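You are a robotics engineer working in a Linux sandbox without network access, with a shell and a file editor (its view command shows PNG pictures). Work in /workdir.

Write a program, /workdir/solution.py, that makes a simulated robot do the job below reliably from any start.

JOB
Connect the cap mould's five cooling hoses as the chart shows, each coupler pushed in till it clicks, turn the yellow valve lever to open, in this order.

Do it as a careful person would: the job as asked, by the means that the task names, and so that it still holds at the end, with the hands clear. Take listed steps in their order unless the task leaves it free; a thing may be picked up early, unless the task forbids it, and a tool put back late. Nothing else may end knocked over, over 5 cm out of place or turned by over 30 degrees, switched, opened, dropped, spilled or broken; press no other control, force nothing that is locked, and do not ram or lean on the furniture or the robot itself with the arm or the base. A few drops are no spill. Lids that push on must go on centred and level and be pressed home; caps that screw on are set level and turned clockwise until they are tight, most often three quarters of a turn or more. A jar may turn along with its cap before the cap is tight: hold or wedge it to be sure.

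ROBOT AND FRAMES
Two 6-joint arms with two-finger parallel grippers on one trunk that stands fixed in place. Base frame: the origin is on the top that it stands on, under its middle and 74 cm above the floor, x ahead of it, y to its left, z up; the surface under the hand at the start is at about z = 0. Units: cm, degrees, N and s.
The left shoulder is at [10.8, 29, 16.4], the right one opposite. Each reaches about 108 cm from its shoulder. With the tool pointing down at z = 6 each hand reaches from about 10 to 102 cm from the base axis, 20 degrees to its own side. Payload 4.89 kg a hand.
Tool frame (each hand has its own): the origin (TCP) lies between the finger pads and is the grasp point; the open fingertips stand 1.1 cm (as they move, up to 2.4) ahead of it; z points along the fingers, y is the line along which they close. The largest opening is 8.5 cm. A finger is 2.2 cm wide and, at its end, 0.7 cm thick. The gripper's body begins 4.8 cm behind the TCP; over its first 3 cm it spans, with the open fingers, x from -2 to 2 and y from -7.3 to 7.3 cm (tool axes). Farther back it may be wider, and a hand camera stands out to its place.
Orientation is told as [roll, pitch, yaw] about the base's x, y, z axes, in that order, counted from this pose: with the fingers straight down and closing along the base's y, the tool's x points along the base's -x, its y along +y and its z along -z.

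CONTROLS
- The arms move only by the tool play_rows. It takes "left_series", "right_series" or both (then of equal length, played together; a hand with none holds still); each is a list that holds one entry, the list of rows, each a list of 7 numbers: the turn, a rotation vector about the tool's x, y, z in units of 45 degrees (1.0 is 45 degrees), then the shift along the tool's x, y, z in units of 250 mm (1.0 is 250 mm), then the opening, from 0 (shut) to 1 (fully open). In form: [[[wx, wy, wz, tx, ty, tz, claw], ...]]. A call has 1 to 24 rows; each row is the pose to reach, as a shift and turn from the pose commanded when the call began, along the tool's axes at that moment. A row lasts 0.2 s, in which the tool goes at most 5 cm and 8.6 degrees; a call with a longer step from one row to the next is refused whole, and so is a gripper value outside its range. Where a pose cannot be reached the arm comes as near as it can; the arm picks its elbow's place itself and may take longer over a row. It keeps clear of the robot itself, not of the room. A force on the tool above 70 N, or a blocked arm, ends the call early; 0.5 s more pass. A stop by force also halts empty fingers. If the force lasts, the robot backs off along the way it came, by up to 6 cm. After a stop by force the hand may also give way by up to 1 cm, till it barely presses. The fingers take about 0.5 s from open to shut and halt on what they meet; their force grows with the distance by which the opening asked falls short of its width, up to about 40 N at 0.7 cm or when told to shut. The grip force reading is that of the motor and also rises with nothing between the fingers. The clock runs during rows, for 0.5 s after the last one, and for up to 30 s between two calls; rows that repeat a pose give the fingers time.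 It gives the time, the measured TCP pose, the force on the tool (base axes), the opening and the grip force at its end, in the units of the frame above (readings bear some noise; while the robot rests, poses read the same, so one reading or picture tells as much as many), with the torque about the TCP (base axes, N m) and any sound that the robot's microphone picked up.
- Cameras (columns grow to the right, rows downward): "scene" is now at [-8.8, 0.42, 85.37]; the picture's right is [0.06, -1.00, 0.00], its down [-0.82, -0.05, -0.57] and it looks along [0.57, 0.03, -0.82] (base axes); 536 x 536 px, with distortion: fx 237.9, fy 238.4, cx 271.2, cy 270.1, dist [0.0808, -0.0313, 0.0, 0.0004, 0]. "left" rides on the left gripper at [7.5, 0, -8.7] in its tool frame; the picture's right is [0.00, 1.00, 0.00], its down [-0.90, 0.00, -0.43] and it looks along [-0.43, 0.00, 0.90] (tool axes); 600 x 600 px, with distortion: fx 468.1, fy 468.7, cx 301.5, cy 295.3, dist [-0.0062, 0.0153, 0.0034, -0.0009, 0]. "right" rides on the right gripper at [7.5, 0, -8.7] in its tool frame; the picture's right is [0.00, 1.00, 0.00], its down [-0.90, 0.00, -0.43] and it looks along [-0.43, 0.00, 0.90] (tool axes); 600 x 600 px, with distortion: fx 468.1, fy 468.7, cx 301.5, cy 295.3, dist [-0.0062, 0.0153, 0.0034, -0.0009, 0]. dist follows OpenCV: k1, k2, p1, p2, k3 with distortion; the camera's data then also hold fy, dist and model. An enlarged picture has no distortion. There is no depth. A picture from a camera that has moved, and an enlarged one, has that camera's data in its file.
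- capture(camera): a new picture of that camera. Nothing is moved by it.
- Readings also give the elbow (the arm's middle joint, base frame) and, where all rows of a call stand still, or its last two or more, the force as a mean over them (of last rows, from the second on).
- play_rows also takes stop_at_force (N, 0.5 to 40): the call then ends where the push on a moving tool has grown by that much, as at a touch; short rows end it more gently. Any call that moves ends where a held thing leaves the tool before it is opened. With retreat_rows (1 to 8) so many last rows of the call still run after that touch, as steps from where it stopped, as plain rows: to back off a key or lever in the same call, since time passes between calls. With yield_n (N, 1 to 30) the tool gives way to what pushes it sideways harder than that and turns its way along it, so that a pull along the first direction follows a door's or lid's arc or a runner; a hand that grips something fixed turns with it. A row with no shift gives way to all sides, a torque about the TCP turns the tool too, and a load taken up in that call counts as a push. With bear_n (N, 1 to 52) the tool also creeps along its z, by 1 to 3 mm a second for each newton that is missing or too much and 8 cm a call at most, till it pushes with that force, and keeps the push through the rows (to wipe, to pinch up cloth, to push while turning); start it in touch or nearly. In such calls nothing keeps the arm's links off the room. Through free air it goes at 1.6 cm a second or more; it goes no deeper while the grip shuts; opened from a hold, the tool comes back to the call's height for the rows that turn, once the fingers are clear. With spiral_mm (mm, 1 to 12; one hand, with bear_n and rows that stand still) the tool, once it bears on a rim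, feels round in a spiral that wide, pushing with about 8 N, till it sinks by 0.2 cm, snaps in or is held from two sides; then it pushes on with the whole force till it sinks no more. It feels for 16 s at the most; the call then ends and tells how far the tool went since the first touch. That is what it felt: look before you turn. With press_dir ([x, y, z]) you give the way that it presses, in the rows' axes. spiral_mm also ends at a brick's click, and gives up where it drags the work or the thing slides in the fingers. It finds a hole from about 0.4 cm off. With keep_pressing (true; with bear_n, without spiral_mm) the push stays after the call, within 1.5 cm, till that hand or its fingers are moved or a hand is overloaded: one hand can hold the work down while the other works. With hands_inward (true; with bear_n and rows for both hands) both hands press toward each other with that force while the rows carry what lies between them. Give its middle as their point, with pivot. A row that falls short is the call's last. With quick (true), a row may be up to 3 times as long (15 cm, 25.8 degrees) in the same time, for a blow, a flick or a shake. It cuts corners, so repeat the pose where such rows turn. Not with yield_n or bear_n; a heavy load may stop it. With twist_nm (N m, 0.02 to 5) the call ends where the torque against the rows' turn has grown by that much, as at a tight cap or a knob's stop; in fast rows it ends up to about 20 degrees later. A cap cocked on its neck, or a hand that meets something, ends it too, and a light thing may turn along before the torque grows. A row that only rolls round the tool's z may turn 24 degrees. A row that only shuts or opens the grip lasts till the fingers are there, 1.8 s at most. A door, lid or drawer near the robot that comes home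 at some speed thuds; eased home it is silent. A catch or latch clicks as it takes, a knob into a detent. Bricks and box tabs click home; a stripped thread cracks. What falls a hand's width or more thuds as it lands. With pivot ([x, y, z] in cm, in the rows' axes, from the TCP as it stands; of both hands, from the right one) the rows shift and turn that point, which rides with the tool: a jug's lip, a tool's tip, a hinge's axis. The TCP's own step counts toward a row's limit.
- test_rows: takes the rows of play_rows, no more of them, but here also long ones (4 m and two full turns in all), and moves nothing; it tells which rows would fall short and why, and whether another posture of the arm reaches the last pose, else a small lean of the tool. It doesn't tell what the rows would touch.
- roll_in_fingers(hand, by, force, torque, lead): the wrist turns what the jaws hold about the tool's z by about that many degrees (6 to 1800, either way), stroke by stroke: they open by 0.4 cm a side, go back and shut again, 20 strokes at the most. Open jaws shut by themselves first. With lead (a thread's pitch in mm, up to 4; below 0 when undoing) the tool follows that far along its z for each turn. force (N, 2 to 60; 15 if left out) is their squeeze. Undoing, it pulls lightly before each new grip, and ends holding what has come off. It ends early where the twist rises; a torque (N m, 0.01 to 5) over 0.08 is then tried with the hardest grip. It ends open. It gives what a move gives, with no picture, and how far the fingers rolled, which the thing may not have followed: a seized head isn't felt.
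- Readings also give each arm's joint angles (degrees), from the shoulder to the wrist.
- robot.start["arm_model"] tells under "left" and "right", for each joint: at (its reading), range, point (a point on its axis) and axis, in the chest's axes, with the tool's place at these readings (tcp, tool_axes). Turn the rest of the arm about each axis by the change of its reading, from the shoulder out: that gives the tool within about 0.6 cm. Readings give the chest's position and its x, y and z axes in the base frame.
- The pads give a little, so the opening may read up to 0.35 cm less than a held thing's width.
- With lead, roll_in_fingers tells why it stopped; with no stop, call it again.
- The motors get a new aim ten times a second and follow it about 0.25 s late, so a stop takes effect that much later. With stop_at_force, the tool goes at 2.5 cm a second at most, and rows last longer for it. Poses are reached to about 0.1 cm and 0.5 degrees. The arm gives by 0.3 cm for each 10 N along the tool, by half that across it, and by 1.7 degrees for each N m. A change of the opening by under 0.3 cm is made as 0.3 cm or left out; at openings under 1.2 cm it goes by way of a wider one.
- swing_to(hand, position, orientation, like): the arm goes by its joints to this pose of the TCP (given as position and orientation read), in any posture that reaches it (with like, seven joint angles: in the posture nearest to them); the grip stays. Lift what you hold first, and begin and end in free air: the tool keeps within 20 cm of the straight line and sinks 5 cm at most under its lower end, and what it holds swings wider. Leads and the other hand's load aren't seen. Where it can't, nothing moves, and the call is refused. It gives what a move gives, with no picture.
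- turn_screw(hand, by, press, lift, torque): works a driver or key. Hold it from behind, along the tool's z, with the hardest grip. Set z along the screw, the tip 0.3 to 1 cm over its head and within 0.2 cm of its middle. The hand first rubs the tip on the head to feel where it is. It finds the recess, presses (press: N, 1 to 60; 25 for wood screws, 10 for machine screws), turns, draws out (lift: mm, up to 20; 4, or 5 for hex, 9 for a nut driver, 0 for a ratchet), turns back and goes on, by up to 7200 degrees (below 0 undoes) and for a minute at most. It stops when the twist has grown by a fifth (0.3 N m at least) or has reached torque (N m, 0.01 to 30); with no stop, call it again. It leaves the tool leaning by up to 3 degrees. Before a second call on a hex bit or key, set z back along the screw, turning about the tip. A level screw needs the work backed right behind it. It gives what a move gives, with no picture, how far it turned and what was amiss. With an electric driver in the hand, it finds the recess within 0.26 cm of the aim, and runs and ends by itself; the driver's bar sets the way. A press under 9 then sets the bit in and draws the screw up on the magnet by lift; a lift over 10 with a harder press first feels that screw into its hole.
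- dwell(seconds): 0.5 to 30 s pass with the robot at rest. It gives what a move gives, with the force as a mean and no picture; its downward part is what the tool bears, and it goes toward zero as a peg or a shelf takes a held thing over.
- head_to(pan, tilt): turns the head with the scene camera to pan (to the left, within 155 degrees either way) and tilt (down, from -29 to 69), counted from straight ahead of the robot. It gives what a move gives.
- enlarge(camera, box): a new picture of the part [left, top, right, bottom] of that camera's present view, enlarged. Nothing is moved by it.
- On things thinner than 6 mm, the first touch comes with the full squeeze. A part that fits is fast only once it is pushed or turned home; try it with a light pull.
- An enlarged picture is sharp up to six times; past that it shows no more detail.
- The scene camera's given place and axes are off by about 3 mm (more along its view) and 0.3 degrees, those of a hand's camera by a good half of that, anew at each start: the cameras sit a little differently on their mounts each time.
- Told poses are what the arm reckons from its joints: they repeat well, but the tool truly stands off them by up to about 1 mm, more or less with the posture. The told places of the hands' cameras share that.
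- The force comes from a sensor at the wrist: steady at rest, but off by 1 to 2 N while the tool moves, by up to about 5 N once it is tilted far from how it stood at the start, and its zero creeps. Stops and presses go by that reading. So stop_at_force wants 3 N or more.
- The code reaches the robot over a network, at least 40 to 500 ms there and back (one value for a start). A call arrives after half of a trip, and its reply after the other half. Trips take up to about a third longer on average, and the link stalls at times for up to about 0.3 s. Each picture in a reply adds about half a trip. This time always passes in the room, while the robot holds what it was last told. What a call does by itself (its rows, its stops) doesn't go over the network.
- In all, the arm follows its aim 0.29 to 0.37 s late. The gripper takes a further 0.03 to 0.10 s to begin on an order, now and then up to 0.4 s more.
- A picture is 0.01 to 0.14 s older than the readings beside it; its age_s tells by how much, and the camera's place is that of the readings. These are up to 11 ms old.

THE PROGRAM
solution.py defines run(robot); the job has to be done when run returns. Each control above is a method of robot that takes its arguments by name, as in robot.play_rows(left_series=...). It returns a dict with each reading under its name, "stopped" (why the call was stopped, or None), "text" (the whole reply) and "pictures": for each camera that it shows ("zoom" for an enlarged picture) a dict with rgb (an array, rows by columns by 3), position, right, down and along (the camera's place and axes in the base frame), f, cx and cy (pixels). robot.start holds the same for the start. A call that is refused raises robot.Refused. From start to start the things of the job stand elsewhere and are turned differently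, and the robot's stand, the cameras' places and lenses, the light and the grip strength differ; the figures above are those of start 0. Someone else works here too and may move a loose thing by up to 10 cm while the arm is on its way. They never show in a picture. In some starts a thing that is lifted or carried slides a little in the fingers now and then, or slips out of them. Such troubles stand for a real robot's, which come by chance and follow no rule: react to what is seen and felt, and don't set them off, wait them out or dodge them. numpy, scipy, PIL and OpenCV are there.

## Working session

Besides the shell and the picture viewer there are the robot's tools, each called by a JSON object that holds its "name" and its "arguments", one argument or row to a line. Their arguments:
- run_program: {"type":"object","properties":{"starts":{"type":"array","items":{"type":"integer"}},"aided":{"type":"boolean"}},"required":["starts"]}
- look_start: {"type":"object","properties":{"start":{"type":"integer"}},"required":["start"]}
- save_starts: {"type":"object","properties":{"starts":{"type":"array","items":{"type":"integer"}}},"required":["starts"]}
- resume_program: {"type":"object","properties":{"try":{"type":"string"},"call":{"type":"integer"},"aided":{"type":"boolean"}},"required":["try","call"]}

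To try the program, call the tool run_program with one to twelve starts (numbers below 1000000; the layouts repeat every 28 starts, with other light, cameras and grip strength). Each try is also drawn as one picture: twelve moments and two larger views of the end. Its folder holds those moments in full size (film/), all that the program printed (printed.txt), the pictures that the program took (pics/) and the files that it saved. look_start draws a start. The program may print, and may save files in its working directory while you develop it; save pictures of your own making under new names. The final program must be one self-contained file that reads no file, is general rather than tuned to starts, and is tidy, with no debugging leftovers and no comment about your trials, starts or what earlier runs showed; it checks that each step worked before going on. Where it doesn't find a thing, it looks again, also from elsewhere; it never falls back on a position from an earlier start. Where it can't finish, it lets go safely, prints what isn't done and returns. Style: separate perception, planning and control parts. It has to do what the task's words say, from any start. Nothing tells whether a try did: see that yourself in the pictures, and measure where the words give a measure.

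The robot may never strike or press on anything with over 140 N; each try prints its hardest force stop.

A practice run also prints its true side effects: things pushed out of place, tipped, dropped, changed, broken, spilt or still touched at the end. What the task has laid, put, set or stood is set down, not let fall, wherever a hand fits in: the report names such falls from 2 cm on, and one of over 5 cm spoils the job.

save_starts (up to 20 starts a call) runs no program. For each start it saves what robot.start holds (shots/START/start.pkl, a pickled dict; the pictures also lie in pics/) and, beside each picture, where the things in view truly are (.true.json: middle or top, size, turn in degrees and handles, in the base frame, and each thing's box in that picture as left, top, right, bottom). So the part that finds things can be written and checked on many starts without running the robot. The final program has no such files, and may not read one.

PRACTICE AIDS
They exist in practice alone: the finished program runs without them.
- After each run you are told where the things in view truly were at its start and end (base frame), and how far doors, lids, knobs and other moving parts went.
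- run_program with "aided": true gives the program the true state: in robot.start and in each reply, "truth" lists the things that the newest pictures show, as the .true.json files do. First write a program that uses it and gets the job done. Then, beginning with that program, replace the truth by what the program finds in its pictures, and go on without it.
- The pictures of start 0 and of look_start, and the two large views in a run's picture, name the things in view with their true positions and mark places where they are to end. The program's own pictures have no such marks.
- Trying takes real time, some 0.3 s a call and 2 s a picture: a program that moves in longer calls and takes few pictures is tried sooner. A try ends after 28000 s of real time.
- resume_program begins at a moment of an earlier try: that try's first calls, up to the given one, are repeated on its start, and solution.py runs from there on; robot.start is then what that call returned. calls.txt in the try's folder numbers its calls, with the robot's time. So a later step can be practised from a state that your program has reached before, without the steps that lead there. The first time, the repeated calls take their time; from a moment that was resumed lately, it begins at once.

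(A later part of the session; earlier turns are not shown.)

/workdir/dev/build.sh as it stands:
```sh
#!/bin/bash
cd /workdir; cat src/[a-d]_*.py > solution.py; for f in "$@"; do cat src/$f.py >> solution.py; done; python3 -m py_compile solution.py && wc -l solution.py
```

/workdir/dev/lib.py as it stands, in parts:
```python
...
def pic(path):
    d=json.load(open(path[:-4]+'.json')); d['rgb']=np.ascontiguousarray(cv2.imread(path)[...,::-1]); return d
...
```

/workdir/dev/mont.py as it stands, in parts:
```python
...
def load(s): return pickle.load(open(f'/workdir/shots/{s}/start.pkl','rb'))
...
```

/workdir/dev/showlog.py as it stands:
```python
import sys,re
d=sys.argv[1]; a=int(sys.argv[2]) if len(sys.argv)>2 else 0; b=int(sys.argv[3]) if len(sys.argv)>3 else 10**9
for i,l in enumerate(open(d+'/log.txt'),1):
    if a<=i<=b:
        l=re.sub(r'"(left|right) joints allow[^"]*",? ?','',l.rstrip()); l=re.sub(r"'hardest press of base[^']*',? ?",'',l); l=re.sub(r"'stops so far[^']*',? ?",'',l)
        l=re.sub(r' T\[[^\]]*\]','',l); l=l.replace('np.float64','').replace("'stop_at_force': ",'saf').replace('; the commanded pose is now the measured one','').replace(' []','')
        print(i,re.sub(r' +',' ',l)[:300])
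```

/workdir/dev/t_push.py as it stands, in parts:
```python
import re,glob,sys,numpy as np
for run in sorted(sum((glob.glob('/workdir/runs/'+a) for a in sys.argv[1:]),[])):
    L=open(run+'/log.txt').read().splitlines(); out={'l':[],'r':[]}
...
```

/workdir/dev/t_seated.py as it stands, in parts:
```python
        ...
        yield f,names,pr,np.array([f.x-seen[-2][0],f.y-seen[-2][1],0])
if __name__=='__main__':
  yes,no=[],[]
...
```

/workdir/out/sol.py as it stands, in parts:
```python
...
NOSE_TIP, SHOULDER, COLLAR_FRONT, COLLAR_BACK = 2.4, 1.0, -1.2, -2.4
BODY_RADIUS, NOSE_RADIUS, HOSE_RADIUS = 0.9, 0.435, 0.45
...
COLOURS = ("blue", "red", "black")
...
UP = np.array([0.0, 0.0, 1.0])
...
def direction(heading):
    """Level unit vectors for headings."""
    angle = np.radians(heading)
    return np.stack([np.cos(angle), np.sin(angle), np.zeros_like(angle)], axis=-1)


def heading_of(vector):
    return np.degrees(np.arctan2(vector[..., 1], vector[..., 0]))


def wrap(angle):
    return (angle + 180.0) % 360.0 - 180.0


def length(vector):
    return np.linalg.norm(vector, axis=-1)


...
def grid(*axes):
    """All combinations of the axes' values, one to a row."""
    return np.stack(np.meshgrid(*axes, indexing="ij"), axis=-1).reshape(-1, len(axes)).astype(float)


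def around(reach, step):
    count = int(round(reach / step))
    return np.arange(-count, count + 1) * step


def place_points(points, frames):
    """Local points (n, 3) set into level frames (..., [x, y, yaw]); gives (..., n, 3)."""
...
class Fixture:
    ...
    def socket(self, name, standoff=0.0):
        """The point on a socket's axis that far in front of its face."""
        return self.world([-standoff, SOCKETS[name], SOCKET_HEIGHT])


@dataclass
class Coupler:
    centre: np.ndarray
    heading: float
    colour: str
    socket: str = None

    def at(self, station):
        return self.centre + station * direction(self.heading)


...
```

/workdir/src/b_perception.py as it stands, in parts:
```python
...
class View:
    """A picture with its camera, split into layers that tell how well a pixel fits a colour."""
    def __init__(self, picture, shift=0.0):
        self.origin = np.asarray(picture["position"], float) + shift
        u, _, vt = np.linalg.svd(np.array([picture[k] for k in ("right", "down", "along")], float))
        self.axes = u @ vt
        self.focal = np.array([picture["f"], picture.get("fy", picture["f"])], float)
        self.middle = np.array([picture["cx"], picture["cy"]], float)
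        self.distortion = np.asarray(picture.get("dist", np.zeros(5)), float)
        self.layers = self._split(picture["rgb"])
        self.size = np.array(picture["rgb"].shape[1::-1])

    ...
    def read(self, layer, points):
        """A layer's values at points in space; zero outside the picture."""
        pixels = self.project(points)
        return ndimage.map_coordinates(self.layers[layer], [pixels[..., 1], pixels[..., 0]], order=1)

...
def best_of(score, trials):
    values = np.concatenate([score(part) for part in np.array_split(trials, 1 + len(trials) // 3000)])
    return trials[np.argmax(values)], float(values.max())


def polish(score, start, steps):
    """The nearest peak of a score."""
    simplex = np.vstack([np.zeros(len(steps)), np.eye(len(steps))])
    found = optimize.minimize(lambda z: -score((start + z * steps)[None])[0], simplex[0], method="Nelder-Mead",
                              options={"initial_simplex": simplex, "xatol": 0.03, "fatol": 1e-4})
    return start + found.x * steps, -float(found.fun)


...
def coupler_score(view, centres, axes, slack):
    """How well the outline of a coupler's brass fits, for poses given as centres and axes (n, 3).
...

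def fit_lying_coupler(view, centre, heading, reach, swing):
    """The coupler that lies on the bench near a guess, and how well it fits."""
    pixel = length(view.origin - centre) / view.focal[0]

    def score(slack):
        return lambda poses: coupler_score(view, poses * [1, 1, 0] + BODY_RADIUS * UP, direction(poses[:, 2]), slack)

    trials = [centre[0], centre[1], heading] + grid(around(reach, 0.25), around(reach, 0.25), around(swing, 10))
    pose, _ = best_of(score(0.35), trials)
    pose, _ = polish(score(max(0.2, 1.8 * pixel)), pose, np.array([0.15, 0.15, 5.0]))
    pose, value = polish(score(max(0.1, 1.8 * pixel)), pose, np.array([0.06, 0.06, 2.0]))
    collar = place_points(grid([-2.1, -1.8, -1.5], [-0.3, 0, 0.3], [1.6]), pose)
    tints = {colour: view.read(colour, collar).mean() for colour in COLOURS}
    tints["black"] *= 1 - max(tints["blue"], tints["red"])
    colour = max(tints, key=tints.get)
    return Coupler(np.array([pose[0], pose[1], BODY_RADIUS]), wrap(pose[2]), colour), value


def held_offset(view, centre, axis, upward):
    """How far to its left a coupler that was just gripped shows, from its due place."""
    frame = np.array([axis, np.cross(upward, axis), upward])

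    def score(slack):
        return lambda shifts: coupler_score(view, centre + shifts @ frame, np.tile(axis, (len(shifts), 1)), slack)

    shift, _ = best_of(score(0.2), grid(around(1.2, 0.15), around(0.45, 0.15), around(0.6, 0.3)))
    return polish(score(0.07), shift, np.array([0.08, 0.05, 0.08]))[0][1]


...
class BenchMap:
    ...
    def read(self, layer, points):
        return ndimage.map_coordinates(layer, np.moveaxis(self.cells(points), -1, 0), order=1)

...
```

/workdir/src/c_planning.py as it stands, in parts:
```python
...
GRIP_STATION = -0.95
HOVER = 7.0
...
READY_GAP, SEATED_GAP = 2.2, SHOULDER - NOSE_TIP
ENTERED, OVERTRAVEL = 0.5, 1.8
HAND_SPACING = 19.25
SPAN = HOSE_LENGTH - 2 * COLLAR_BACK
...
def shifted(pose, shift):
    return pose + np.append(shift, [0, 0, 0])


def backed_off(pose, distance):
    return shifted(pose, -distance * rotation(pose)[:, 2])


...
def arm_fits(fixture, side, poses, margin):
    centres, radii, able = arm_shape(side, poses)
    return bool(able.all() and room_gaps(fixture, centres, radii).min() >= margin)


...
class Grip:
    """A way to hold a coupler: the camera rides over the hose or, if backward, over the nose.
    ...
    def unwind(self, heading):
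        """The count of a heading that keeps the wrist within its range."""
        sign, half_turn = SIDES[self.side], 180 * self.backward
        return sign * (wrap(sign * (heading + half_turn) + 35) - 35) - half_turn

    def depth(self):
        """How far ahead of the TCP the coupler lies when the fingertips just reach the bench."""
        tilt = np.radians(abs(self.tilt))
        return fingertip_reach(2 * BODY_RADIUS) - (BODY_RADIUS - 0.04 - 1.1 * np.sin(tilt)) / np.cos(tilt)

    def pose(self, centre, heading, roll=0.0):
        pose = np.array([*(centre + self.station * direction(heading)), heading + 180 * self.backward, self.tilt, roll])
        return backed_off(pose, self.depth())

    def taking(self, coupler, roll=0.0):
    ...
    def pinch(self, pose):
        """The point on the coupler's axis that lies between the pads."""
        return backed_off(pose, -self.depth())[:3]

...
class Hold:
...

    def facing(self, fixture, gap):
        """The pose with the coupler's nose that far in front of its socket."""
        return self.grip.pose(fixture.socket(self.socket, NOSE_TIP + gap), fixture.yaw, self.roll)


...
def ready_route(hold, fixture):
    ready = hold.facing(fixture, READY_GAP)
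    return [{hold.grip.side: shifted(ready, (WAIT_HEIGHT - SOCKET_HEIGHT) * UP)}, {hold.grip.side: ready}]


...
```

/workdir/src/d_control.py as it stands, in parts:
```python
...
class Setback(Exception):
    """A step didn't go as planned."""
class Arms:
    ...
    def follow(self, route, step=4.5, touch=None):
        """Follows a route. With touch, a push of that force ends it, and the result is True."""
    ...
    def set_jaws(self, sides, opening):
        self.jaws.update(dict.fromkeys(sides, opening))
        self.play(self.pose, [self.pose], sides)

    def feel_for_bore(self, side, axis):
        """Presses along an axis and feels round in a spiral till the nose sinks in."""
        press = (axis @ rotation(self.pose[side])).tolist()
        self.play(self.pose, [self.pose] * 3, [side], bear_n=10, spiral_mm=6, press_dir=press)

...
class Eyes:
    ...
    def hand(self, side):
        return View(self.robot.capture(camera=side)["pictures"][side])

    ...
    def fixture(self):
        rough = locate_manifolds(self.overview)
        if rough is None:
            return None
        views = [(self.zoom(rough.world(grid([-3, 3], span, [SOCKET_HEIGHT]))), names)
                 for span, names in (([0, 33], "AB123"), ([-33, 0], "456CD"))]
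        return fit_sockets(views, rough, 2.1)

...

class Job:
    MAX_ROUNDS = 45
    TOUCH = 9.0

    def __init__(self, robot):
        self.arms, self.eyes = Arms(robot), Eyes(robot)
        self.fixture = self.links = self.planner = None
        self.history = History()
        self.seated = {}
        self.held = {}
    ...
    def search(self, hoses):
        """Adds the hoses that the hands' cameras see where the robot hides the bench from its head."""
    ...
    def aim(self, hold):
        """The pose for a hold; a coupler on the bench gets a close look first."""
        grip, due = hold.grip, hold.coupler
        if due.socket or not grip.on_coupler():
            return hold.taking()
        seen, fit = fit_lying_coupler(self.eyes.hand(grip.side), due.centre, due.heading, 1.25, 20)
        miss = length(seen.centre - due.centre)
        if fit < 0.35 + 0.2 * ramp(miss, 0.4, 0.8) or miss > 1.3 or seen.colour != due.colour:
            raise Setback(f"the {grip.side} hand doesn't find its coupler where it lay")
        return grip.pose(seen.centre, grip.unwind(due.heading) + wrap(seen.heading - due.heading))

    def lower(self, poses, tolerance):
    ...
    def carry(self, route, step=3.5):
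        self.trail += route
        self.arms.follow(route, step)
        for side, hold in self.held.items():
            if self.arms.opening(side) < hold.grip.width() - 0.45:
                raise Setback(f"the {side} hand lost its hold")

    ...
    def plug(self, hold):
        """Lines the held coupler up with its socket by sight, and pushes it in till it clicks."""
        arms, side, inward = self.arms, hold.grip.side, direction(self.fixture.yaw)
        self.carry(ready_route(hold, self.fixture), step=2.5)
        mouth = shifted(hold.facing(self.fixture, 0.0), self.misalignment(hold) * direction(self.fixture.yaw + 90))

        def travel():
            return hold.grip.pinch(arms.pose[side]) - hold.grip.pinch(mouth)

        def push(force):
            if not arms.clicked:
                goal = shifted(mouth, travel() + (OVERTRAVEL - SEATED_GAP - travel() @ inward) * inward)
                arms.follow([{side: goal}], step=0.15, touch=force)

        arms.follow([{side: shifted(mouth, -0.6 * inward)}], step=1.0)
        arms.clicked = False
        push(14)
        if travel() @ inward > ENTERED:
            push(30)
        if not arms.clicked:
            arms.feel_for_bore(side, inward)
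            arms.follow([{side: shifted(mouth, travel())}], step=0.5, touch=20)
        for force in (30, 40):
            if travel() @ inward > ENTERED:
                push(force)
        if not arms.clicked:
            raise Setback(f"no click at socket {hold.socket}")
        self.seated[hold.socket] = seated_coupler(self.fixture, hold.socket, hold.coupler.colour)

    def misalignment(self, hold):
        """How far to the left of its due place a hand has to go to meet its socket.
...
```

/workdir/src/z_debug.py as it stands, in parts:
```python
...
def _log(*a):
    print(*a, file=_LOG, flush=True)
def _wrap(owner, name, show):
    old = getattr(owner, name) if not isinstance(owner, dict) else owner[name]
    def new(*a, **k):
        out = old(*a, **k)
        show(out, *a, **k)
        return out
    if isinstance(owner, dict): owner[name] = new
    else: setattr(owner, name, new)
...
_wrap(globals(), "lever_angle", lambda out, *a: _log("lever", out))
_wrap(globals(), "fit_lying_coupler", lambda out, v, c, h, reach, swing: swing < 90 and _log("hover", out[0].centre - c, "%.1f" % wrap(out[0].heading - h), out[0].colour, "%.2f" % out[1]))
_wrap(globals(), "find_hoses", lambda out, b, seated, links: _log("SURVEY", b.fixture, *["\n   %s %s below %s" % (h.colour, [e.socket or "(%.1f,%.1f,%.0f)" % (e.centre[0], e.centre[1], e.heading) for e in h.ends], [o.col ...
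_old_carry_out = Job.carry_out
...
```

```bash
cd /workdir && cat dev/lib.py && python3 - <<'EOF'
import sys; sys.path.insert(0,'dev'); from ed import *
sub(A,'''class Coupler:
    centre: np.ndarray
    heading: float
    colour: str
    socket: str = None
''','''class Coupler:
    """dip: how far its nose points down, as when its hose lies over another one."""
    centre: np.ndarray
    heading: float
    colour: str
    socket: str = None
    dip: float = 0.0
''')
cut(P,'def fit_lying_coupler','def held_offset','''def fit_lying_coupler(view, centre, heading, reach, swing, dip=0.0):
    """The coupler that lies on the bench near a guess, and how well it fits."""
    pixel = length(view.origin - centre) / view.focal[0]
    level, steep = np.cos(np.radians(dip)), np.sin(np.radians(dip))
    height = BODY_RADIUS * level + SHOULDER * steep

    def score(slack):
        return lambda poses: coupler_score(view, poses * [1, 1, 0] + height * UP,
                                           level * direction(poses[:, 2]) - steep * UP, slack)

    trials = [centre[0], centre[1], heading] + grid(around(reach, 0.25), around(reach, 0.25), around(swing, 10))
    pose, _ = best_of(score(0.35), trials)
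    pose, _ = polish(score(max(0.2, 1.8 * pixel)), pose, np.array([0.15, 0.15, 5.0]))
    pose, value = polish(score(max(0.1, 1.8 * pixel)), pose, np.array([0.06, 0.06, 2.0]))
    collar = place_points(grid([-2.1, -1.8, -1.5], [-0.3, 0, 0.3], [1.6 + 3 * steep]), pose)
    tints = {colour: view.read(colour, collar).mean() for colour in COLOURS}
    tints["black"] *= 1 - max(tints["blue"], tints["red"])
    colour = max(tints, key=tints.get)
    return Coupler(np.array([pose[0], pose[1], height]), wrap(pose[2]), colour, dip=dip), value


''')
EOF
cat > dev/t_dip.py <<'EOF'
from lib import *
import re,os,sys,time
def hovers(run):
    for p in sorted(glob.glob(run+'/pics/*_left.png')+glob.glob(run+'/pics/*_right.png')):
        d=json.load(open(p[:-4]+'.json'))
        if 16<d['position'][2]<17.5 and abs(d['along'][2]+0.813)<0.03:
            v=View(pic(p)); z=np.array(d['along'])*0.9+np.array(d['down'])*-0.43; x=np.array(d['along'])*-0.43+np.array(d['down'])*-0.9
            tcp=np.array(d['position'])-7.5*x+8.7*z
            h=heading_of(-x); c=tcp+z*(7+1.6)-GRIP_STATION*direction(h); c[2]=0.9
            yield p,v,c,h
if __name__=='__main__':
  for run in sum((sorted(glob.glob('/workdir/runs/'+a)) for a in sys.argv[1:]),[]):
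    for p,v,c,h in hovers(run):
        t=time.time()
        r=[fit_lying_coupler(v,c,h,1.25,20,d) for d in (-6,-3,0,3,6,9,12,15,18,21)]
        vals=np.array([x[1] for x in r]); k=vals.argmax()
        print(p[14:].replace('/pics/',' '),' '.join('%.2f'%x for x in vals),'dip',r[k][0].dip,'dh %.1f>%.1f'%(wrap(r[2][0].heading-h),wrap(r[k][0].heading-h)),r[k][0].colour,'%.2fs'%((time.time()-t)/10))
EOF
cd dev && OMP_NUM_THREADS=1 python3 t_dip.py 017_start27 015_start14 017_start5
```

```text
import sys,json,glob,time,cv2,numpy as np,types
sys.path.insert(0,'/workdir/dev')
src=''.join(open(f).read() for f in sorted(glob.glob('/workdir/src/[a-d]_*.py')))
open('/workdir/out/sol.py','w').write(src)
sys.path.insert(0,'/workdir/out')
from sol import *
import sol
from layouts import layout
def pic(path):
    d=json.load(open(path[:-4]+'.json')); d['rgb']=np.ascontiguousarray(cv2.imread(path)[...,::-1]); return d
COL={'blue':(255,255,0),'red':(255,0,255),'black':(0,255,0)}
def draw_bench(bench,hoses,pics,scale=1.0):
    H,W=bench.hidden.shape
    pts=grid(bench.corner[0]+np.arange(H)*bench.CELL,bench.corner[1]+np.arange(W)*bench.CELL,[bench.HEIGHT]).reshape(H,W,3)
    im=np.zeros((H,W,3),np.uint8)
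    for v,p in list(zip(bench.views,pics))[::-1]:
        uv=v.project(pts).astype(np.float32); m=v.shows(pts)
        im[m]=cv2.remap(p['rgb'],uv[...,0],uv[...,1],cv2.INTER_LINEAR)[m][:,::-1]
    im[bench.hidden]//=2
    im=np.ascontiguousarray(im[::-1,::-1])
    def P(p):
        c=bench.cells(bench.views[0].drop(np.asarray(p),p[2],bench.HEIGHT)); return (int(W-1-c[1]),int(H-1-c[0]))
    for i,h in enumerate(hoses):
        for p in h.line: cv2.circle(im,P(p),1,COL[h.colour],-1)
        for e in h.ends: cv2.arrowedLine(im,P(e.at(-2.4)),P(e.at(2.4)),COL[h.colour],1)
        cv2.putText(im,str(i)+('<'+','.join(str(hoses.index(b)) for b in h.below) if h.below else ''),P(h.line[len(h.line)//3]),0,0.7,(0,255,255),2)
    return cv2.resize(im,None,fx=scale,fy=scale,interpolation=cv2.INTER_AREA)
def mosaic(ims,cols,out='/workdir/out/t.png'):
    h=max(i.shape[0] for i in ims); w=max(i.shape[1] for i in ims)
    ims=[cv2.copyMakeBorder(i,0,h-i.shape[0],0,w-i.shape[1],cv2.BORDER_CONSTANT) for i in ims]
    while len(ims)%cols: ims.append(np.zeros_like(ims[0]))
    cv2.imwrite(out,np.vstack([np.hstack(ims[i:i+cols]) for i in range(0,len(ims),cols)]))
017_start27 020_left.png 0.48 0.58 0.72 0.74 0.73 0.67 0.49 0.44 0.36 0.41 dip 3 dh 3.0>3.1 blue 0.07s
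017_start27 039_left.png 0.49 0.61 0.73 0.73 0.75 0.74 0.54 0.41 0.46 0.35 dip 6 dh 0.6>1.5 blue 0.06s
017_start27 040_right.png 0.58 0.73 0.81 0.79 0.76 0.61 0.52 0.48 0.45 0.44 dip 0 dh -0.4>-0.4 blue 0.06s
017_start27 078_right.png 0.73 0.87 0.87 0.80 0.71 0.55 0.44 0.47 0.45 0.44 dip 0 dh -1.6>-1.6 red 0.07s
017_start27 095_right.png 0.73 0.87 0.87 0.81 0.71 0.55 0.45 0.40 0.35 0.44 dip -3 dh -0.0>0.1 red 0.07s
017_start27 096_left.png 0.52 0.74 0.81 0.77 0.75 0.64 0.50 0.36 0.37 0.40 dip 0 dh -0.3>-0.3 red 0.07s
017_start27 126_left.png 0.56 0.68 0.78 0.77 0.75 0.69 0.51 0.43 0.42 0.35 dip 0 dh -1.8>-1.8 blue 0.06s
017_start27 142_left.png 0.39 0.43 0.49 0.52 0.53 0.61 0.71 0.62 0.58 0.38 dip 12 dh -4.8>-4.4 blue 0.07s
017_start27 143_right.png 0.37 0.41 0.46 0.52 0.54 0.68 0.73 0.63 0.56 0.41 dip 12 dh 5.3>4.9 blue 0.06s
017_start27 171_left.png 0.40 0.41 0.50 0.53 0.54 0.65 0.70 0.63 0.57 0.43 dip 12 dh -5.5>-4.7 blue 0.07s
017_start27 172_right.png 0.39 0.42 0.48 0.52 0.55 0.73 0.73 0.63 0.51 0.41 dip 12 dh 4.9>2.1 blue 0.07s
017_start27 201_left.png 0.43 0.51 0.53 0.54 0.63 0.72 0.70 0.61 0.44 0.41 dip 9 dh -0.9>-0.8 blue 0.07s
017_start27 216_left.png 0.49 0.52 0.45 0.50 0.67 0.71 0.71 0.59 0.39 0.38 dip 9 dh -4.1>-1.0 blue 0.07s
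017_start27 217_right.png 0.39 0.43 0.49 0.53 0.55 0.72 0.73 0.63 0.51 0.43 dip 12 dh 4.4>3.7 blue 0.06s
017_start27 245_left.png 0.57 0.78 0.82 0.77 0.77 0.64 0.52 0.48 0.43 0.43 dip 0 dh -1.3>-1.3 red 0.07s
017_start27 260_right.png 0.71 0.85 0.86 0.80 0.74 0.55 0.45 0.48 0.45 0.39 dip 0 dh -1.3>-1.3 red 0.07s
017_start27 261_left.png 0.54 0.75 0.81 0.77 0.75 0.63 0.50 0.36 0.38 0.35 dip 0 dh 0.1>0.1 red 0.07s
017_start27 288_left.png 0.64 0.80 0.83 0.78 0.72 0.54 0.52 0.36 0.40 0.42 dip 0 dh -0.5>-0.5 black 0.06s
017_start27 303_left.png 0.58 0.77 0.81 0.76 0.74 0.57 0.41 0.37 0.42 0.39 dip 0 dh 0.2>0.2 black 0.06s
017_start27 304_right.png 0.78 0.87 0.85 0.78 0.65 0.55 0.52 0.47 0.45 0.44 dip -3 dh -1.6>-1.0 black 0.07s
015_start14 020_left.png 0.60 0.78 0.85 0.82 0.79 0.64 0.54 0.42 0.40 0.34 dip 0 dh -1.6>-1.6 blue 0.06s
015_start14 042_right.png 0.57 0.64 0.75 0.74 0.74 0.65 0.50 0.46 0.39 0.43 dip 0 dh -0.5>-0.5 blue 0.06s
015_start14 076_left.png 0.54 0.76 0.85 0.82 0.79 0.68 0.54 0.50 0.43 0.44 dip 0 dh 2.1>2.1 blue 0.06s
015_start14 095_right.png 0.57 0.64 0.74 0.75 0.74 0.67 0.50 0.39 0.37 0.38 dip 3 dh -1.1>-1.1 blue 0.07s
015_start14 139_right.png 0.68 0.81 0.83 0.78 0.70 0.54 0.50 0.36 0.43 0.42 dip 0 dh -1.1>-1.1 red 0.07s
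015_start14 140_left.png 0.69 0.85 0.86 0.79 0.74 0.55 0.53 0.48 0.45 0.44 dip 0 dh -0.4>-0.4 red 0.06s
015_start14 183_right.png 0.41 0.46 0.51 0.54 0.74 0.77 0.66 0.53 0.43 0.42 dip 9 dh 2.1>2.5 red 0.06s
015_start14 184_left.png 0.45 0.45 0.55 0.57 0.78 0.80 0.69 0.45 0.39 0.44 dip 9 dh -3.4>-3.2 red 0.06s
015_start14 235_right.png 0.42 0.47 0.52 0.55 0.75 0.78 0.65 0.53 0.42 0.39 dip 9 dh 3.5>2.6 red 0.06s
015_start14 236_left.png 0.43 0.50 0.55 0.57 0.75 0.81 0.73 0.48 0.41 0.39 dip 9 dh -4.0>-3.9 red 0.06s
015_start14 265_right.png 0.76 0.86 0.85 0.75 0.61 0.54 0.51 0.37 0.43 0.37 dip -3 dh 0.6>0.4 black 0.06s
015_start14 281_left.png 0.73 0.85 0.86 0.80 0.72 0.55 0.53 0.48 0.36 0.35 dip 0 dh 0.8>0.8 black 0.06s
015_start14 282_right.png 0.72 0.83 0.82 0.75 0.62 0.53 0.50 0.47 0.43 0.42 dip -3 dh -0.3>-0.7 black 0.06s
017_start5 020_right.png 0.58 0.77 0.81 0.76 0.75 0.60 0.48 0.41 0.39 0.42 dip 0 dh -0.3>-0.3 red 0.06s
017_start5 039_right.png 0.68 0.83 0.84 0.80 0.75 0.54 0.51 0.38 0.39 0.42 dip 0 dh 0.5>0.5 red 0.06s
017_start5 040_left.png 0.53 0.69 0.74 0.72 0.71 0.60 0.46 0.41 0.37 0.37 dip 0 dh 0.2>0.2 red 0.06s
017_start5 091_left.png 0.47 0.57 0.69 0.70 0.69 0.67 0.48 0.38 0.36 0.39 dip 3 dh 1.8>1.8 blue 0.07s
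017_start5 092_right.png 0.57 0.64 0.76 0.77 0.74 0.67 0.50 0.46 0.37 0.42 dip 3 dh -1.1>-0.8 blue 0.07s
017_start5 149_left.png 0.47 0.56 0.68 0.69 0.70 0.67 0.48 0.39 0.37 0.37 dip 6 dh 1.6>1.5 blue 0.07s
017_start5 150_right.png 0.58 0.69 0.79 0.78 0.76 0.69 0.53 0.42 0.40 0.35 dip 0 dh -1.6>-1.6 blue 0.07s
017_start5 179_right.png 0.74 0.87 0.87 0.80 0.71 0.51 0.44 0.47 0.43 0.43 dip 0 dh -0.8>-0.8 red 0.06s
017_start5 195_right.png 0.70 0.84 0.85 0.79 0.73 0.54 0.52 0.41 0.36 0.43 dip 0 dh -1.1>-1.1 red 0.06s
017_start5 196_left.png 0.55 0.73 0.76 0.72 0.71 0.54 0.39 0.37 0.36 0.34 dip 0 dh 1.7>1.7 red 0.06s
017_start5 239_left.png 0.47 0.58 0.69 0.71 0.71 0.67 0.49 0.44 0.40 0.38 dip 3 dh 0.4>0.4 blue 0.06s
017_start5 240_right.png 0.57 0.68 0.79 0.78 0.75 0.67 0.52 0.48 0.43 0.42 dip 0 dh -1.4>-1.4 blue 0.06s
017_start5 269_left.png 0.62 0.77 0.80 0.76 0.70 0.53 0.39 0.36 0.35 0.40 dip 0 dh 1.0>1.0 black 0.06s
017_start5 270_right.png 0.70 0.83 0.84 0.76 0.67 0.53 0.42 0.38 0.42 0.42 dip 0 dh -1.0>-1.0 black 0.06s
```

```bash
cd /workdir && python3 - <<'EOF'
import sys; sys.path.insert(0,'dev'); from ed import *
sub(P,'''def held_offset(''','''def inspect_coupler(view, due):
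    """A coupler seen from close by, level or nose down, and how well it fits."""
    fits = [fit_lying_coupler(view, due.centre, due.heading, 1.25, 20, dip) for dip in (0, 5, 7.5, 10, 12.5, 15, 18)]
    return max(fits, key=lambda fit: fit[1] - 0.1 * bool(fit[0].dip))


def held_offset(''')
sub(C,'''    def pose(self, centre, heading, roll=0.0):
        pose = np.array([*(centre + self.station * direction(heading)), heading + 180 * self.backward, self.tilt, roll])
        return backed_off(pose, self.depth())
''','''    def pose(self, centre, heading, roll=0.0, dip=0.0):
        axis = np.cos(np.radians(dip)) * direction(heading) - np.sin(np.radians(dip)) * UP
        yaw, tilt = (heading + 180, self.tilt + dip) if self.backward else (heading, self.tilt - dip)
        return backed_off(np.array([*(centre + self.station * axis), yaw, tilt, roll]), self.depth())
''')
sub(C,'''    def facing(self, fixture, gap):
        """The pose with the coupler's nose that far in front of its socket."""
        return self.grip.pose(fixture.socket(self.socket, NOSE_TIP + gap), fixture.yaw, self.roll)
''','''    def taking_as_seen(self, fixture, seen):
        """The pose for the coupler as it shows from close by; the hand follows its dip if there is room."""
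        heading = self.grip.unwind(self.coupler.heading) + wrap(seen.heading - self.coupler.heading)
        pose = self.grip.pose(seen.centre, heading, dip=seen.dip)
        if arm_fits(fixture, self.grip.side, [pose, backed_off(pose, HOVER)], 0.25):
            return pose
        return self.grip.pose(seen.centre, heading)

    def facing(self, fixture, gap):
        """The pose with the coupler's nose that far in front of its socket."""
        return self.grip.pose(fixture.socket(self.socket, NOSE_TIP + gap), fixture.yaw, self.roll)

    def behind_collar(self):
        """The same hand standing upright, with its fingers' edges on the back of the collar."""
        return replace(self, grip=Grip(self.grip.side, 1.5, station=COLLAR_BACK - 1.1))
''')
sub(C,'''ENTERED, OVERTRAVEL = 0.5, 1.8
''','')
sub(D,'''        seen, fit = fit_lying_coupler(self.eyes.hand(grip.side), due.centre, due.heading, 1.25, 20)
''','''        seen, fit = inspect_coupler(self.eyes.hand(grip.side), due)
''')
sub(D,'''        miss = length(seen.centre - due.centre)
''','''        miss = length((seen.centre - due.centre)[:2])
''')
sub(D,'''        return grip.pose(seen.centre, grip.unwind(due.heading) + wrap(seen.heading - due.heading))
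''','''        return hold.taking_as_seen(self.fixture, seen)
''')
cut(D,'''        arms, side, inward = self.arms, hold.grip.side, direction(self.fixture.yaw)
''','''        self.seated[hold.socket] = seated_coupler''','''        self.carry(ready_route(hold, self.fixture), step=2.5)
        if not Insertion(self.arms, self.fixture, hold, self.misalignment(hold)).run():
            raise Setback(f"no click at socket {hold.socket}")
''')
sub(D,'''class Job:
''','''class Insertion:
    """Pushes a held coupler into its socket: by the grip first, and if that slides, from behind."""
    ENTERED = 0.5
    STROKE = 3.2

    def __init__(self, arms, fixture, hold, misalignment):
        self.arms, self.grip, self.side = arms, hold.grip, hold.grip.side
        self.inward = direction(fixture.yaw)
        correction = misalignment * direction(fixture.yaw + 90)
        self.mouth = shifted(hold.facing(fixture, 0.0), correction)
        self.behind = shifted(hold.behind_collar().facing(fixture, 0.0), correction)

    def run(self):
        """Whether the coupler has clicked home. If not, the hand still holds it."""
        self.move(self.mouth, -0.6, step=1.0)
        self.arms.clicked = False
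        self.press()
        if not self.arms.clicked:
            self.arms.feel_for_bore(self.side, self.inward)
            self.move(shifted(self.mouth, self.travel()), 0.0, step=0.5, touch=20)
            self.press()
        if not self.arms.clicked and self.entered():
            self.push_collar()
        return self.arms.clicked

    def move(self, pose, depth, **options):
        self.arms.follow([{self.side: shifted(pose, depth * self.inward)}], **options)

    def travel(self):
        return self.grip.pinch(self.arms.pose[self.side]) - self.grip.pinch(self.mouth)

    def entered(self):
        return self.travel() @ self.inward > self.ENTERED

    def press(self):
        """Pushes lightly, and firmly once the nose is in the bore."""
        for force in (14, 30):
            self.move(shifted(self.mouth, self.travel()), self.STROKE - self.travel() @ self.inward,
                      step=0.15, touch=force)
            if self.arms.clicked or not self.entered():
                return

    def push_collar(self):
        self.change_hold(self.behind, 0.0, 2 * HOSE_RADIUS + 0.15)
        self.move(self.behind, self.STROKE, step=0.15, touch=40)
        if not self.arms.clicked:
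            self.change_hold(self.mouth, 0.9, 0.0)

    def change_hold(self, pose, depth, opening):
        self.arms.set_jaws([self.side], 2 * BODY_RADIUS + 0.6)
        self.move(pose, depth, step=0.5)
        self.arms.set_jaws([self.side], opening)


class Job:
''')
sub(Z,'''_wrap(globals(), "fit_lying_coupler", lambda out, v, c, h, reach, swing: swing < 90 and _log("hover", out[0].centre - c, "%.1f" % wrap(out[0].heading - h), out[0].colour, "%.2f" % out[1]))
''','''_wrap(globals(), "inspect_coupler", lambda out, v, due: _log("hover", out[0].centre - due.centre, "%.1f" % wrap(out[0].heading - due.heading), "dip", out[0].dip, out[0].colour, "%.2f" % out[1]))
''')
EOF
cat > src/x_weak.py <<'EOF'


# ------------------------------------------------------------------ development only: the grip's push never clicks
def _press(self):
    self.move(shifted(self.mouth, self.travel()), self.STROKE - self.travel() @ self.inward, step=0.15, touch=14)
Insertion.press = _press
EOF
dev/build.sh x_weak z_debug
```

```text
1812 solution.py
```

{"name": "run_program", "arguments": {
  "starts": [27,14]
}}

```text
start 27: the program ran to its end; ended at 2269 s after 999 calls; force stops 0; side effects: none; picture: runs/018_start27/film.png
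truly, at the start (base frame, cm): blue hose middle [38.3, 34.3, 0.5]; blue hose coupler middle [39.8, 51.6, 0.9], turned 176.0 degrees; blue hose coupler middle [37.0, 16.9, 0.9], turned -4.0 degrees; blue hose middle [25.7, 31.6, 0.5]; blue hose coupler middle [24.9, 14.3, 0.9], turned -3.0 degrees; red hose middle [34.2, -13.9, 0.5]; red hose coupler middle [33.7, 3.5, 0.9], turned 1.0 degrees; red hose coupler middle [34.6, -31.3, 0.9], turned -179.0 degrees; red hose middle [23.3, -17.2, 0.5]; red hose coupler middle [25.1, 0.1, 0.9], turned -6.0 degrees; red hose coupler middle [21.4, -34.5, 0.9], turned 174.0 degrees; black hose middle [16.0, 4.9, 0.5]; black hose coupler middle [20.0, 21.9, 0.9], turned -13.0 degrees; black hose coupler middle [11.9, -12.0, 0.9], turned 167.0 degrees; yellow valve lever middle [44.0, 34.6, 12.6], turned to 0.0 degrees (shut 0.0, open 90.0)
truly, at the end (base frame, cm): blue hose middle [30.9, 24.1, 3.2]; blue hose coupler middle [40.0, 29.3, 4.0], turned 84.0 degrees; blue hose coupler middle [40.0, 19.0, 4.0], turned 96.0 degrees; blue hose middle [25.7, 31.6, 0.5]; blue hose coupler middle [26.8, 49.0, 0.9], turned 177.0 degrees; blue hose coupler middle [24.9, 14.3, 0.9], turned -3.0 degrees; red hose middle [31.0, -7.2, 0.6]; red hose coupler middle [29.8, 10.2, 0.9], turned 4.0 degrees; red hose coupler middle [31.0, -24.6, 0.9], turned 180.0 degrees; red hose middle [23.4, -17.2, 0.5]; red hose coupler middle [25.2, 0.1, 0.9], turned -6.0 degrees; red hose coupler middle [21.5, -34.5, 0.9], turned 174.0 degrees; black hose middle [15.3, 5.2, 0.6]; black hose coupler middle [18.8, 22.3, 0.9], turned -12.0 degrees; black hose coupler middle [12.0, -11.8, 0.9], turned 170.0 degrees; yellow valve lever middle [44.0, 34.6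, 12.6], turned to 0.0 degrees (shut 0.0, open 90.0)
truly, parts that move: yellow valve lever turns from 0 (shut) to 90 (open) degrees: 0 at the start, 0 to 0 on the way, 0 at the end
Chart: blue A-2, blue B-1, black 3-4, red 5-D, red 6-C
lay blue
connect blue B 1
  setback: no click at socket 1
lay blue
connect blue B 1
  setback: no click at socket 1
finish blue 1
  setback: no click at socket 1
lay blue
connect blue B 1
  setback: no click at socket B
connect blue B 1
lay red
connect red C 6
  setback: no click at socket C
connect red C 6
  setback: no click at socket 6
lay red
connect red C 6
  setback: no click at socket C
connect red C 6
  setback: no click at socket C
lay red
lay red
connect red C 6
  setback: no click at socket C
connect red C 6
  setback: no click at socket 6
lay red
lay red
lay red
lay red
lay red
lay red
lay red
lay red
connect red C 6
  setback: no click at socket C
connect red C 6
  setback: no click at socket C
lay red
connect red C 6
  setback: no click at socket C
connect red C 6
  setback: no click at socket C
lay red
lay red
lay red
connect red C 6
  setback: no click at socket C
connect red C 6
  setback: no click at socket C
lay red
lay red
lay red
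lay red
lay red
lay red
lay red
lay red
lay red
Giving up: too many rounds
Not done: no coupler is seated in A, 2, 3, 4, 5, 6, C, D
Not done: the valve isn't open.

start 14: the program ran to its end; ended at 2049 s after 700 calls; force stops 0; side effects: none; picture: runs/018_start14/film.png
truly, at the start (base frame, cm): blue hose middle [34.2, 37.0, 0.5]; blue hose coupler middle [35.9, 54.4, 0.9], turned 175.0 degrees; blue hose coupler middle [32.7, 19.7, 0.9], turned -5.0 degrees; blue hose middle [22.8, 24.3, 0.5]; blue hose coupler middle [25.7, 7.2, 0.9], turned 9.0 degrees; red hose middle [29.2, -20.7, 0.5]; red hose coupler middle [31.6, -3.5, 0.9], turned -8.0 degrees; red hose coupler middle [26.7, -37.9, 0.9], turned 172.0 degrees; red hose middle [16.4, -11.3, 0.5]; red hose coupler middle [11.4, 5.4, 0.9], turned 16.0 degrees; red hose coupler middle [21.2, -28.0, 0.9], turned -164.0 degrees; black hose middle [11.2, 11.4, 0.5]; black hose coupler middle [5.5, 27.9, 0.9], turned 19.0 degrees; black hose coupler middle [16.8, -5.1, 0.9], turned -161.0 degrees; yellow valve lever middle [39.0, 34.6, 12.6], turned to 0.0 degrees (shut 0.0, open 90.0)
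truly, at the end (base frame, cm): blue hose middle [26.7, 24.0, 3.5]; blue hose coupler middle [35.0, 14.5, 4.0], turned 83.0 degrees; blue hose coupler middle [34.9, 33.7, 4.0], turned -108.0 degrees; blue hose middle [25.8, 24.2, 2.8]; blue hose coupler middle [34.8, 29.3, 4.0], turned 78.0 degrees; blue hose coupler middle [35.0, 19.0, 3.9], turned 104.0 degrees; red hose middle [25.8, -13.1, 3.1]; red hose coupler middle [35.0, -8.0, 4.0], turned -83.0 degrees; red hose coupler middle [34.9, -18.3, 3.9], turned -101.0 degrees; red hose middle [26.8, -13.2, 4.1]; red hose coupler middle [35.0, -3.5, 4.0], turned 91.0 degrees; red hose coupler middle [35.0, -22.7, 4.0], turned 89.0 degrees; black hose middle [25.7, 5.5, 3.1]; black hose coupler middle [34.9, 10.1, 4.0], turned -88.0 degrees; black hose coupler middle [35.0, 1.0, 3.9], turned -101.0 degrees; yellow valve lever middle [35.9, 31.5, 12.6], turned to 90.0 degrees (shut 0.0, open 90.0)
truly, parts that move: yellow valve lever turns from 0 (shut) to 90 (open) degrees: 0 at the start, 0 to 90 on the way, 90 at the end
Chart: blue A-2, blue B-1, black 3-4, red 5-D, red 6-C
lay blue
connect blue B 1
  setback: no click at socket B
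connect blue B 1
  setback: no click at socket B
lay blue
connect blue B 1
  setback: no click at socket 1
lay blue
connect blue B 1
  setback: no click at socket B
lay blue
connect blue B 1
connect blue A 2
lay red
connect red C 6
lay red
connect red D 5
  setback: no click at socket D
lay red
connect red D 5
  setback: no click at socket D
lay red
connect red D 5
  setback: no click at socket 5
lay red
lay red
connect red D 5
  setback: no click at socket 5
lay red
lay red
connect red D 5
lay black
connect black 3 4
  setback: no click at socket 3
connect black 3 4
The valve is open.
```

```bash
cd /workdir && python3 dev/showlog.py runs/018_start27 44 80 | cut -c1-210; python3 - <<'EOF'
import re
for run in ('018_start27','018_start14'):
    L=open('/workdir/runs/'+run+'/log.txt').read().splitlines()
    for i,l in enumerate(L):
        if l.startswith('find_socket'): n=l.split()[1]
        if "'stop_at_force': 40" in l:
            f=lambda m:(lambda g:[list(map(float,x.split())) for x in g.groups()])(re.search(r' [lr] \[([^\]]*)\] F\[([^\]]*)\] T\[([^\]]*)\]',m))
            a,b=f(L[i-1]),f(l)
            print(run[-2:],n,'travel %.2f'%(b[0][0]-a[0][0]),'dy %.2f dz %.2f'%(b[0][1]-a[0][1],b[0][2]-a[0][2]),'ang',b[0][3:],'F before',a[1],'after',b[1],re.search(r'op[\d.]+',L[i-1]).group(0),re.search(r'op[\d.]+',l).group(0),'SNAP' if 'snap' in l else '', 'stop' if 'stopped' in l else '')
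EOF
```

```text
44 t78.1 n4 l [34.88 29.1 5.7 0.1 10.1 0. ] F[ 0.2 -0.2 -0.5] op1.75
45 find_socket B [0. 0.15 0. ]
46 t79.5 n3 l [36.6 29.18 5.77 0.68 9.9 -0.1 ] F[ 0. -0.2 -0.6] op1.75
47 t83.0 n24 {saf14} l [38.06 29.18 5.74 0.6 9.6 0. ] F[-0.2 -0.3 -0.5] op1.75 ["stopped in row 14 (left hand): the force on the tool changed by as much as was asked; the commanded pose now lies on the row's li
48 t100.3 n3 {'bear_n': 10, 'spiral_mm': 6, 'press_dir': [-0.9859912695603354, -0.003109730134796823, 0.16676794035211492]} l [38.24 29.08 5.88 1.37 7.9 1.98] F[-8.6 10.6 -0.9] op1.75 ['the left tool went since
49 t101.3 n2 {saf20} l [38.17 29.17 5.73 0.5 10. 0. ] F[-5.5 10.9 -3. ] op1.75
50 t102.9 n16 {saf14} l [38.43 29.17 5.77 0.5 9.6 0. ] F[ 3.8 -0.3 -2. ] op1.79 ["stopped in row 5 (left hand): the force on the tool changed by as much as was asked; the commanded pose now lies on the row's li
51 t104.4 n1 l [38.34 29.17 5.75 0.5 9.6 0. ] F[ 0.7 -0.4 -0.7] op2.36
52 t106.9 n9 l [34.82 29.16 5.58 0.5 1.5 0. ] F[ 1.1 0.1 -0.6] op2.36
53 t108.0 n1 l [34.8 29.13 5.58 0.5 1.5 0. ] F[-0.5 -1.5 -0.3] op1.06
54 t112.9 n23 {saf40} l [36.53 29.18 5.55 0.6 -0.7 0.2 ] F[-3.1 -1. 1.5] op1.06 ['heard: snap', "stopped in row 22 (left hand): the force on the tool changed by as much as was asked; the commanded pose now lies
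55 t114.0 n1 l [36.53 29.18 5.55 0.6 -0.6 0.2 ] F[ 0.2 -0.1 -0.5] op2.96
56 t117.3 n13 l [44.84 35.03 50.03 0.1 0.1 0.1 ] F[0.1 0.1 0. ] op2.96
57 t119.4 n7 r [34.98 18.85 5.67 0.52 9.8 0.1 ] F[ 0.3 -0.7 0. ] op1.75
58 find_socket 1 [0. 0. 0.]
59 t120.8 n3 r [36.62 18.88 5.79 0.52 10.3 0.1 ] F[ 0.5 -1.8 -0.8] op1.75
60 t125.2 n24 {saf14} r [38.64 18.97 5.63 0.48 9.4 -0.1 ] F[ 0.1 0.5 -2.4] op1.75 ["stopped in row 19 (right hand): the force on the tool changed by as much as was asked; the commanded pose now lies on the row'
61 t135.9 n3 {'bear_n': 10, 'spiral_mm': 6, 'press_dir': [-0.9865712433040442, -0.0010793462239967763, 0.1633279427937596]} r [38.63 19.05 5.63 0.73 8.92 -3.66] F[ 0.6 -0.8 0.3] op1.75 ['the right tool went sin
62 t137.0 n2 {saf20} r [38.59 18.97 5.59 0.3 9.9 0. ] F[-1.3 -1.9 -0.5] op1.75
63 t138.8 n14 {saf14} r [38.64 18.97 5.6 0.38 9.7 -0.1 ] F[ 0.2 -1.2 -1. ] op1.75 ["stopped in row 6 (right hand): the force on the tool changed by as much as was asked; the commanded pose now lies on the row's
64 t139.8 n1 r [38.63 18.98 5.6 0.38 10.2 -0.1 ] F[ 0.5 -1.3 -0.3] op2.36
65 t142.3 n9 r [34.86 18.84 5.65 0.4 1.6 -0.1 ] F[1.4 0.2 0.2] op2.36
66 t143.4 n1 r [34.87 18.84 5.64 0.4 1.6 -0.1 ] F[1.3 0.4 0.2] op1.06
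67 t148.0 n23 {saf40} r [36.06 18.93 5.5 1.2 -0.9 -0.1 ] F[-2.7 -0.5 1. ] op1.06 ["stopped in row 20 (right hand): the force on the tool changed by as much as was asked; the commanded pose now lies on the row's
68 t149.1 n1 r [36.15 18.92 5.48 1.2 -0.8 -0.1 ] F[ 1. -0.1 -0.1] op2.36
69 t150.8 n5 r [38.1 18.97 5.75 0.52 10.4 0.1 ] F[-0.1 -1.4 0.1] op2.36
70 t151.8 n1 r [38.09 18.96 5.74 0.52 10.4 0.1 ] F[-0.6 -1.6 0. ] op1.75
71 t154.3 n9 {saf25} r [35.02 18.89 5.72 0.5 10.4 0. ] F[ 1.4 -1.4 0.6] op1.75
72 t158.4 n17 r [ 21.22 8.33 10.27 -79.65 9.9 -0.3 ] F[ 1.5 -0.1 -1.5] op1.79
73 t162.5 n17 {saf9.0} r [ 21.25 8.26 2.78 -79.57 10. 0.2 ] F[ 1.3 -0.9 3.1] op1.75
74 t163.5 n1 r [ 21.24 8.29 2.67 -79.57 10. 0.2 ] F[ 0.5 0. -0.1] op3.00
75 t168.2 n20 r [ 44.95 -35.11 49.91 -0.3 -0.1 0.1 ] F[ 0.1 0.1 -0.6] op2.96
76 SURVEY Fixture(x=(40.955907102320076), y=(5.4073217088703975), yaw=(0.42182530067996016))
77  blue ['(26.8,48.4,84)', '(25.0,14.1,-92)'] below ['blue']
78  blue ['B', '(19.3,6.8,-101)'] below ['blue']
79  red ['(33.8,3.2,90)', '(34.7,-31.2,-87)'] below
80  red ['(25.2,-0.0,83)', '(21.6,-34.3,-95)'] below
27 B travel 1.73 dy 0.05 dz -0.03 ang [0.6, -0.7, 0.2] F before [-0.5, -1.5, -0.3] after [-3.1, -1.0, 1.5] op1.06 op1.06 SNAP stop
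27 1 travel 1.19 dy 0.09 dz -0.14 ang [1.2, -0.9, -0.1] F before [1.3, 0.4, 0.2] after [-2.7, -0.5, 1.0] op1.06 op1.06  stop
27 B travel 1.70 dy 0.02 dz -0.08 ang [0.4, -0.5, -0.1] F before [-0.7, -1.3, 0.4] after [-2.7, -0.8, 0.6] op1.06 op1.06 SNAP stop
27 1 travel 1.11 dy 0.00 dz -0.12 ang [0.5, 0.3, 0.0] F before [1.5, -0.5, 0.4] after [-1.7, 1.4, 0.3] op1.06 op1.06  stop
27 1 travel 1.16 dy 0.02 dz -0.01 ang [-0.1, -0.0, -0.1] F before [1.1, 0.3, 0.1] after [-2.8, 1.0, 0.8] op1.06 op1.06  stop
27 B travel 1.34 dy 0.07 dz -0.26 ang [0.7, -0.7, 0.1] F before [-0.5, -1.8, -0.1] after [-3.8, -1.0, 1.5] op1.06 op1.06  stop
27 B travel 1.75 dy -0.01 dz -0.08 ang [0.8, -0.6, -0.1] F before [-0.7, -1.1, -0.4] after [-3.4, -1.4, 1.4] op1.06 op1.06 SNAP stop
27 1 travel 1.25 dy -0.06 dz -0.08 ang [0.1, -0.3, -0.4] F before [1.1, 0.5, -0.3] after [1.3, -0.1, -0.3] op1.06 op1.06 SNAP stop
27 C travel 0.88 dy -0.07 dz -0.15 ang [0.3, -0.9, 0.0] F before [0.6, 1.5, -0.2] after [-3.5, 2.3, 1.8] op1.06 op1.06  stop
27 C travel 1.42 dy -0.12 dz 0.09 ang [0.4, 0.6, -0.2] F before [0.0, 1.4, 0.2] after [-3.6, 0.9, 2.2] op1.06 op1.06 SNAP stop
27 6 travel 0.90 dy 0.09 dz -0.08 ang [0.6, 0.4, 0.1] F before [0.2, 0.9, -0.5] after [-4.0, 0.3, 0.9] op1.06 op1.06  stop
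27 C travel 0.87 dy 0.03 dz -0.25 ang [0.1, -0.7, 0.1] F before [1.2, 1.7, 0.1] after [-3.6, 2.5, 2.0] op1.06 op1.06  stop
27 C travel 0.86 dy -0.02 dz -0.24 ang [0.2, -0.7, -0.2] F before [0.7, 1.5, 0.7] after [-3.0, 2.2, 1.3] op1.06 op1.06  stop
27 C travel 0.91 dy 0.05 dz -0.21 ang [0.5, -0.9, 0.0] F before [0.0, 1.8, 0.2] after [-1.9, 2.2, 1.3] op1.06 op1.06  stop
27 C travel 1.35 dy 0.01 dz 0.01 ang [0.5, -0.5, 0.0] F before [0.2, 1.4, 0.6] after [-2.3, 1.6, 0.7] op1.06 op1.03 SNAP stop
27 6 travel 0.99 dy 0.06 dz -0.19 ang [0.5, -0.6, 0.3] F before [0.3, 1.1, 0.0] after [-3.5, 0.6, 2.1] op1.06 op1.06  stop
27 C travel 0.88 dy -0.03 dz -0.23 ang [0.1, -0.8, 0.2] F before [0.0, 1.8, -0.4] after [-5.6, 3.4, 2.4] op1.06 op0.68  stop
27 C travel 0.88 dy -0.01 dz -0.24 ang [-0.2, -1.1, 0.2] F before [0.5, 2.2, 0.1] after [-3.4, 1.8, 2.4] op1.06 op1.06  stop
27 C travel 0.88 dy -0.03 dz -0.23 ang [0.2, -1.0, 0.1] F before [0.9, 1.4, -0.1] after [-2.4, 2.7, 1.7] op1.06 op1.06  stop
27 C travel 0.91 dy 0.04 dz -0.28 ang [0.4, -0.7, 0.0] F before [-0.5, 1.8, 0.6] after [-3.3, 1.4, 2.1] op1.06 op1.06  stop
27 C travel 0.89 dy -0.05 dz -0.14 ang [0.4, -0.9, 0.0] F before [0.7, 0.9, -0.6] after [-2.6, 1.6, 1.9] op1.06 op1.06  stop
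27 C travel 0.88 dy -0.07 dz -0.20 ang [0.0, -0.8, 0.0] F before [-0.4, 0.9, 0.1] after [-3.3, 1.0, 1.2] op1.06 op1.06  stop
14 B travel 1.04 dy -0.04 dz -0.15 ang [0.2, -1.0, 0.0] F before [-1.1, -1.3, 0.2] after [-3.1, -0.7, 2.2] op1.08 op0.76  stop
14 B travel 0.94 dy 0.04 dz -0.31 ang [0.3, -1.0, 0.1] F before [-1.0, -1.5, 0.3] after [-6.0, -1.0, 2.1] op1.08 op0.76  stop
14 B travel 1.46 dy 0.01 dz -0.10 ang [-0.0, -0.8, 0.0] F before [-1.4, -1.4, 0.3] after [-2.9, -1.3, 1.6] op1.08 op1.08 SNAP stop
14 1 travel 0.87 dy -0.04 dz -0.17 ang [-0.3, -0.7, -0.2] F before [-0.5, -1.5, -0.6] after [-2.4, -0.7, 1.3] op1.08 op1.08  stop
14 B travel 1.04 dy 0.10 dz -0.20 ang [0.5, -0.9, 0.0] F before [-0.8, -1.5, 0.4] after [-3.5, -1.2, 2.2] op1.08 op1.12  stop
14 B travel 1.18 dy -0.08 dz -0.19 ang [-0.0, -0.7, 0.3] F before [-0.8, -1.9, 0.3] after [-1.8, -0.8, 2.7] op1.12 op0.76  stop
14 2 travel 1.59 dy 0.10 dz 0.01 ang [0.0, -0.8, -0.3] F before [-1.3, 1.2, 0.6] after [-4.7, -0.4, 1.2] op1.12 op1.08 SNAP stop
14 D travel 0.72 dy -0.11 dz -0.22 ang [-0.4, -1.1, -0.2] F before [-0.8, 0.6, -0.4] after [-4.6, -0.1, 2.0] op1.08 op1.12  stop
14 D travel 0.72 dy -0.01 dz -0.27 ang [-0.3, -0.9, 0.0] F before [-1.5, 0.8, 0.2] after [-5.9, 0.4, 2.1] op1.08 op0.76  stop
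14 D travel 1.10 dy -0.11 dz -0.27 ang [-0.3, -0.3, 0.0] F before [-1.0, 0.3, 0.1] after [1.5, 1.1, 0.9] op1.08 op1.08 SNAP stop
14 5 travel 0.68 dy -0.10 dz -0.26 ang [-0.41, -0.6, 0.6] F before [2.9, -1.1, 0.5] after [-3.5, -2.1, 1.7] op1.12 op1.12  stop
14 D travel 1.26 dy 0.02 dz -0.01 ang [0.3, 0.5, 0.1] F before [-1.2, 1.2, 0.2] after [-4.8, 0.5, -0.2] op1.08 op1.12 SNAP stop
14 5 travel 0.72 dy -0.12 dz -0.23 ang [-0.2, -0.7, -0.1] F before [0.6, -1.6, 0.8] after [-4.4, -2.0, 2.3] op1.08 op1.12  stop
14 D travel 1.29 dy 0.03 dz -0.11 ang [-0.0, 0.3, -0.4] F before [-0.3, 0.4, 0.4] after [-3.3, 0.8, -0.6] op1.12 op1.12 SNAP stop
14 3 travel 1.00 dy 0.02 dz -0.15 ang [0.6, -0.6, -0.2] F before [-0.5, -1.9, 0.7] after [-3.8, -2.5, 2.4] op1.08 op1.12  stop
```

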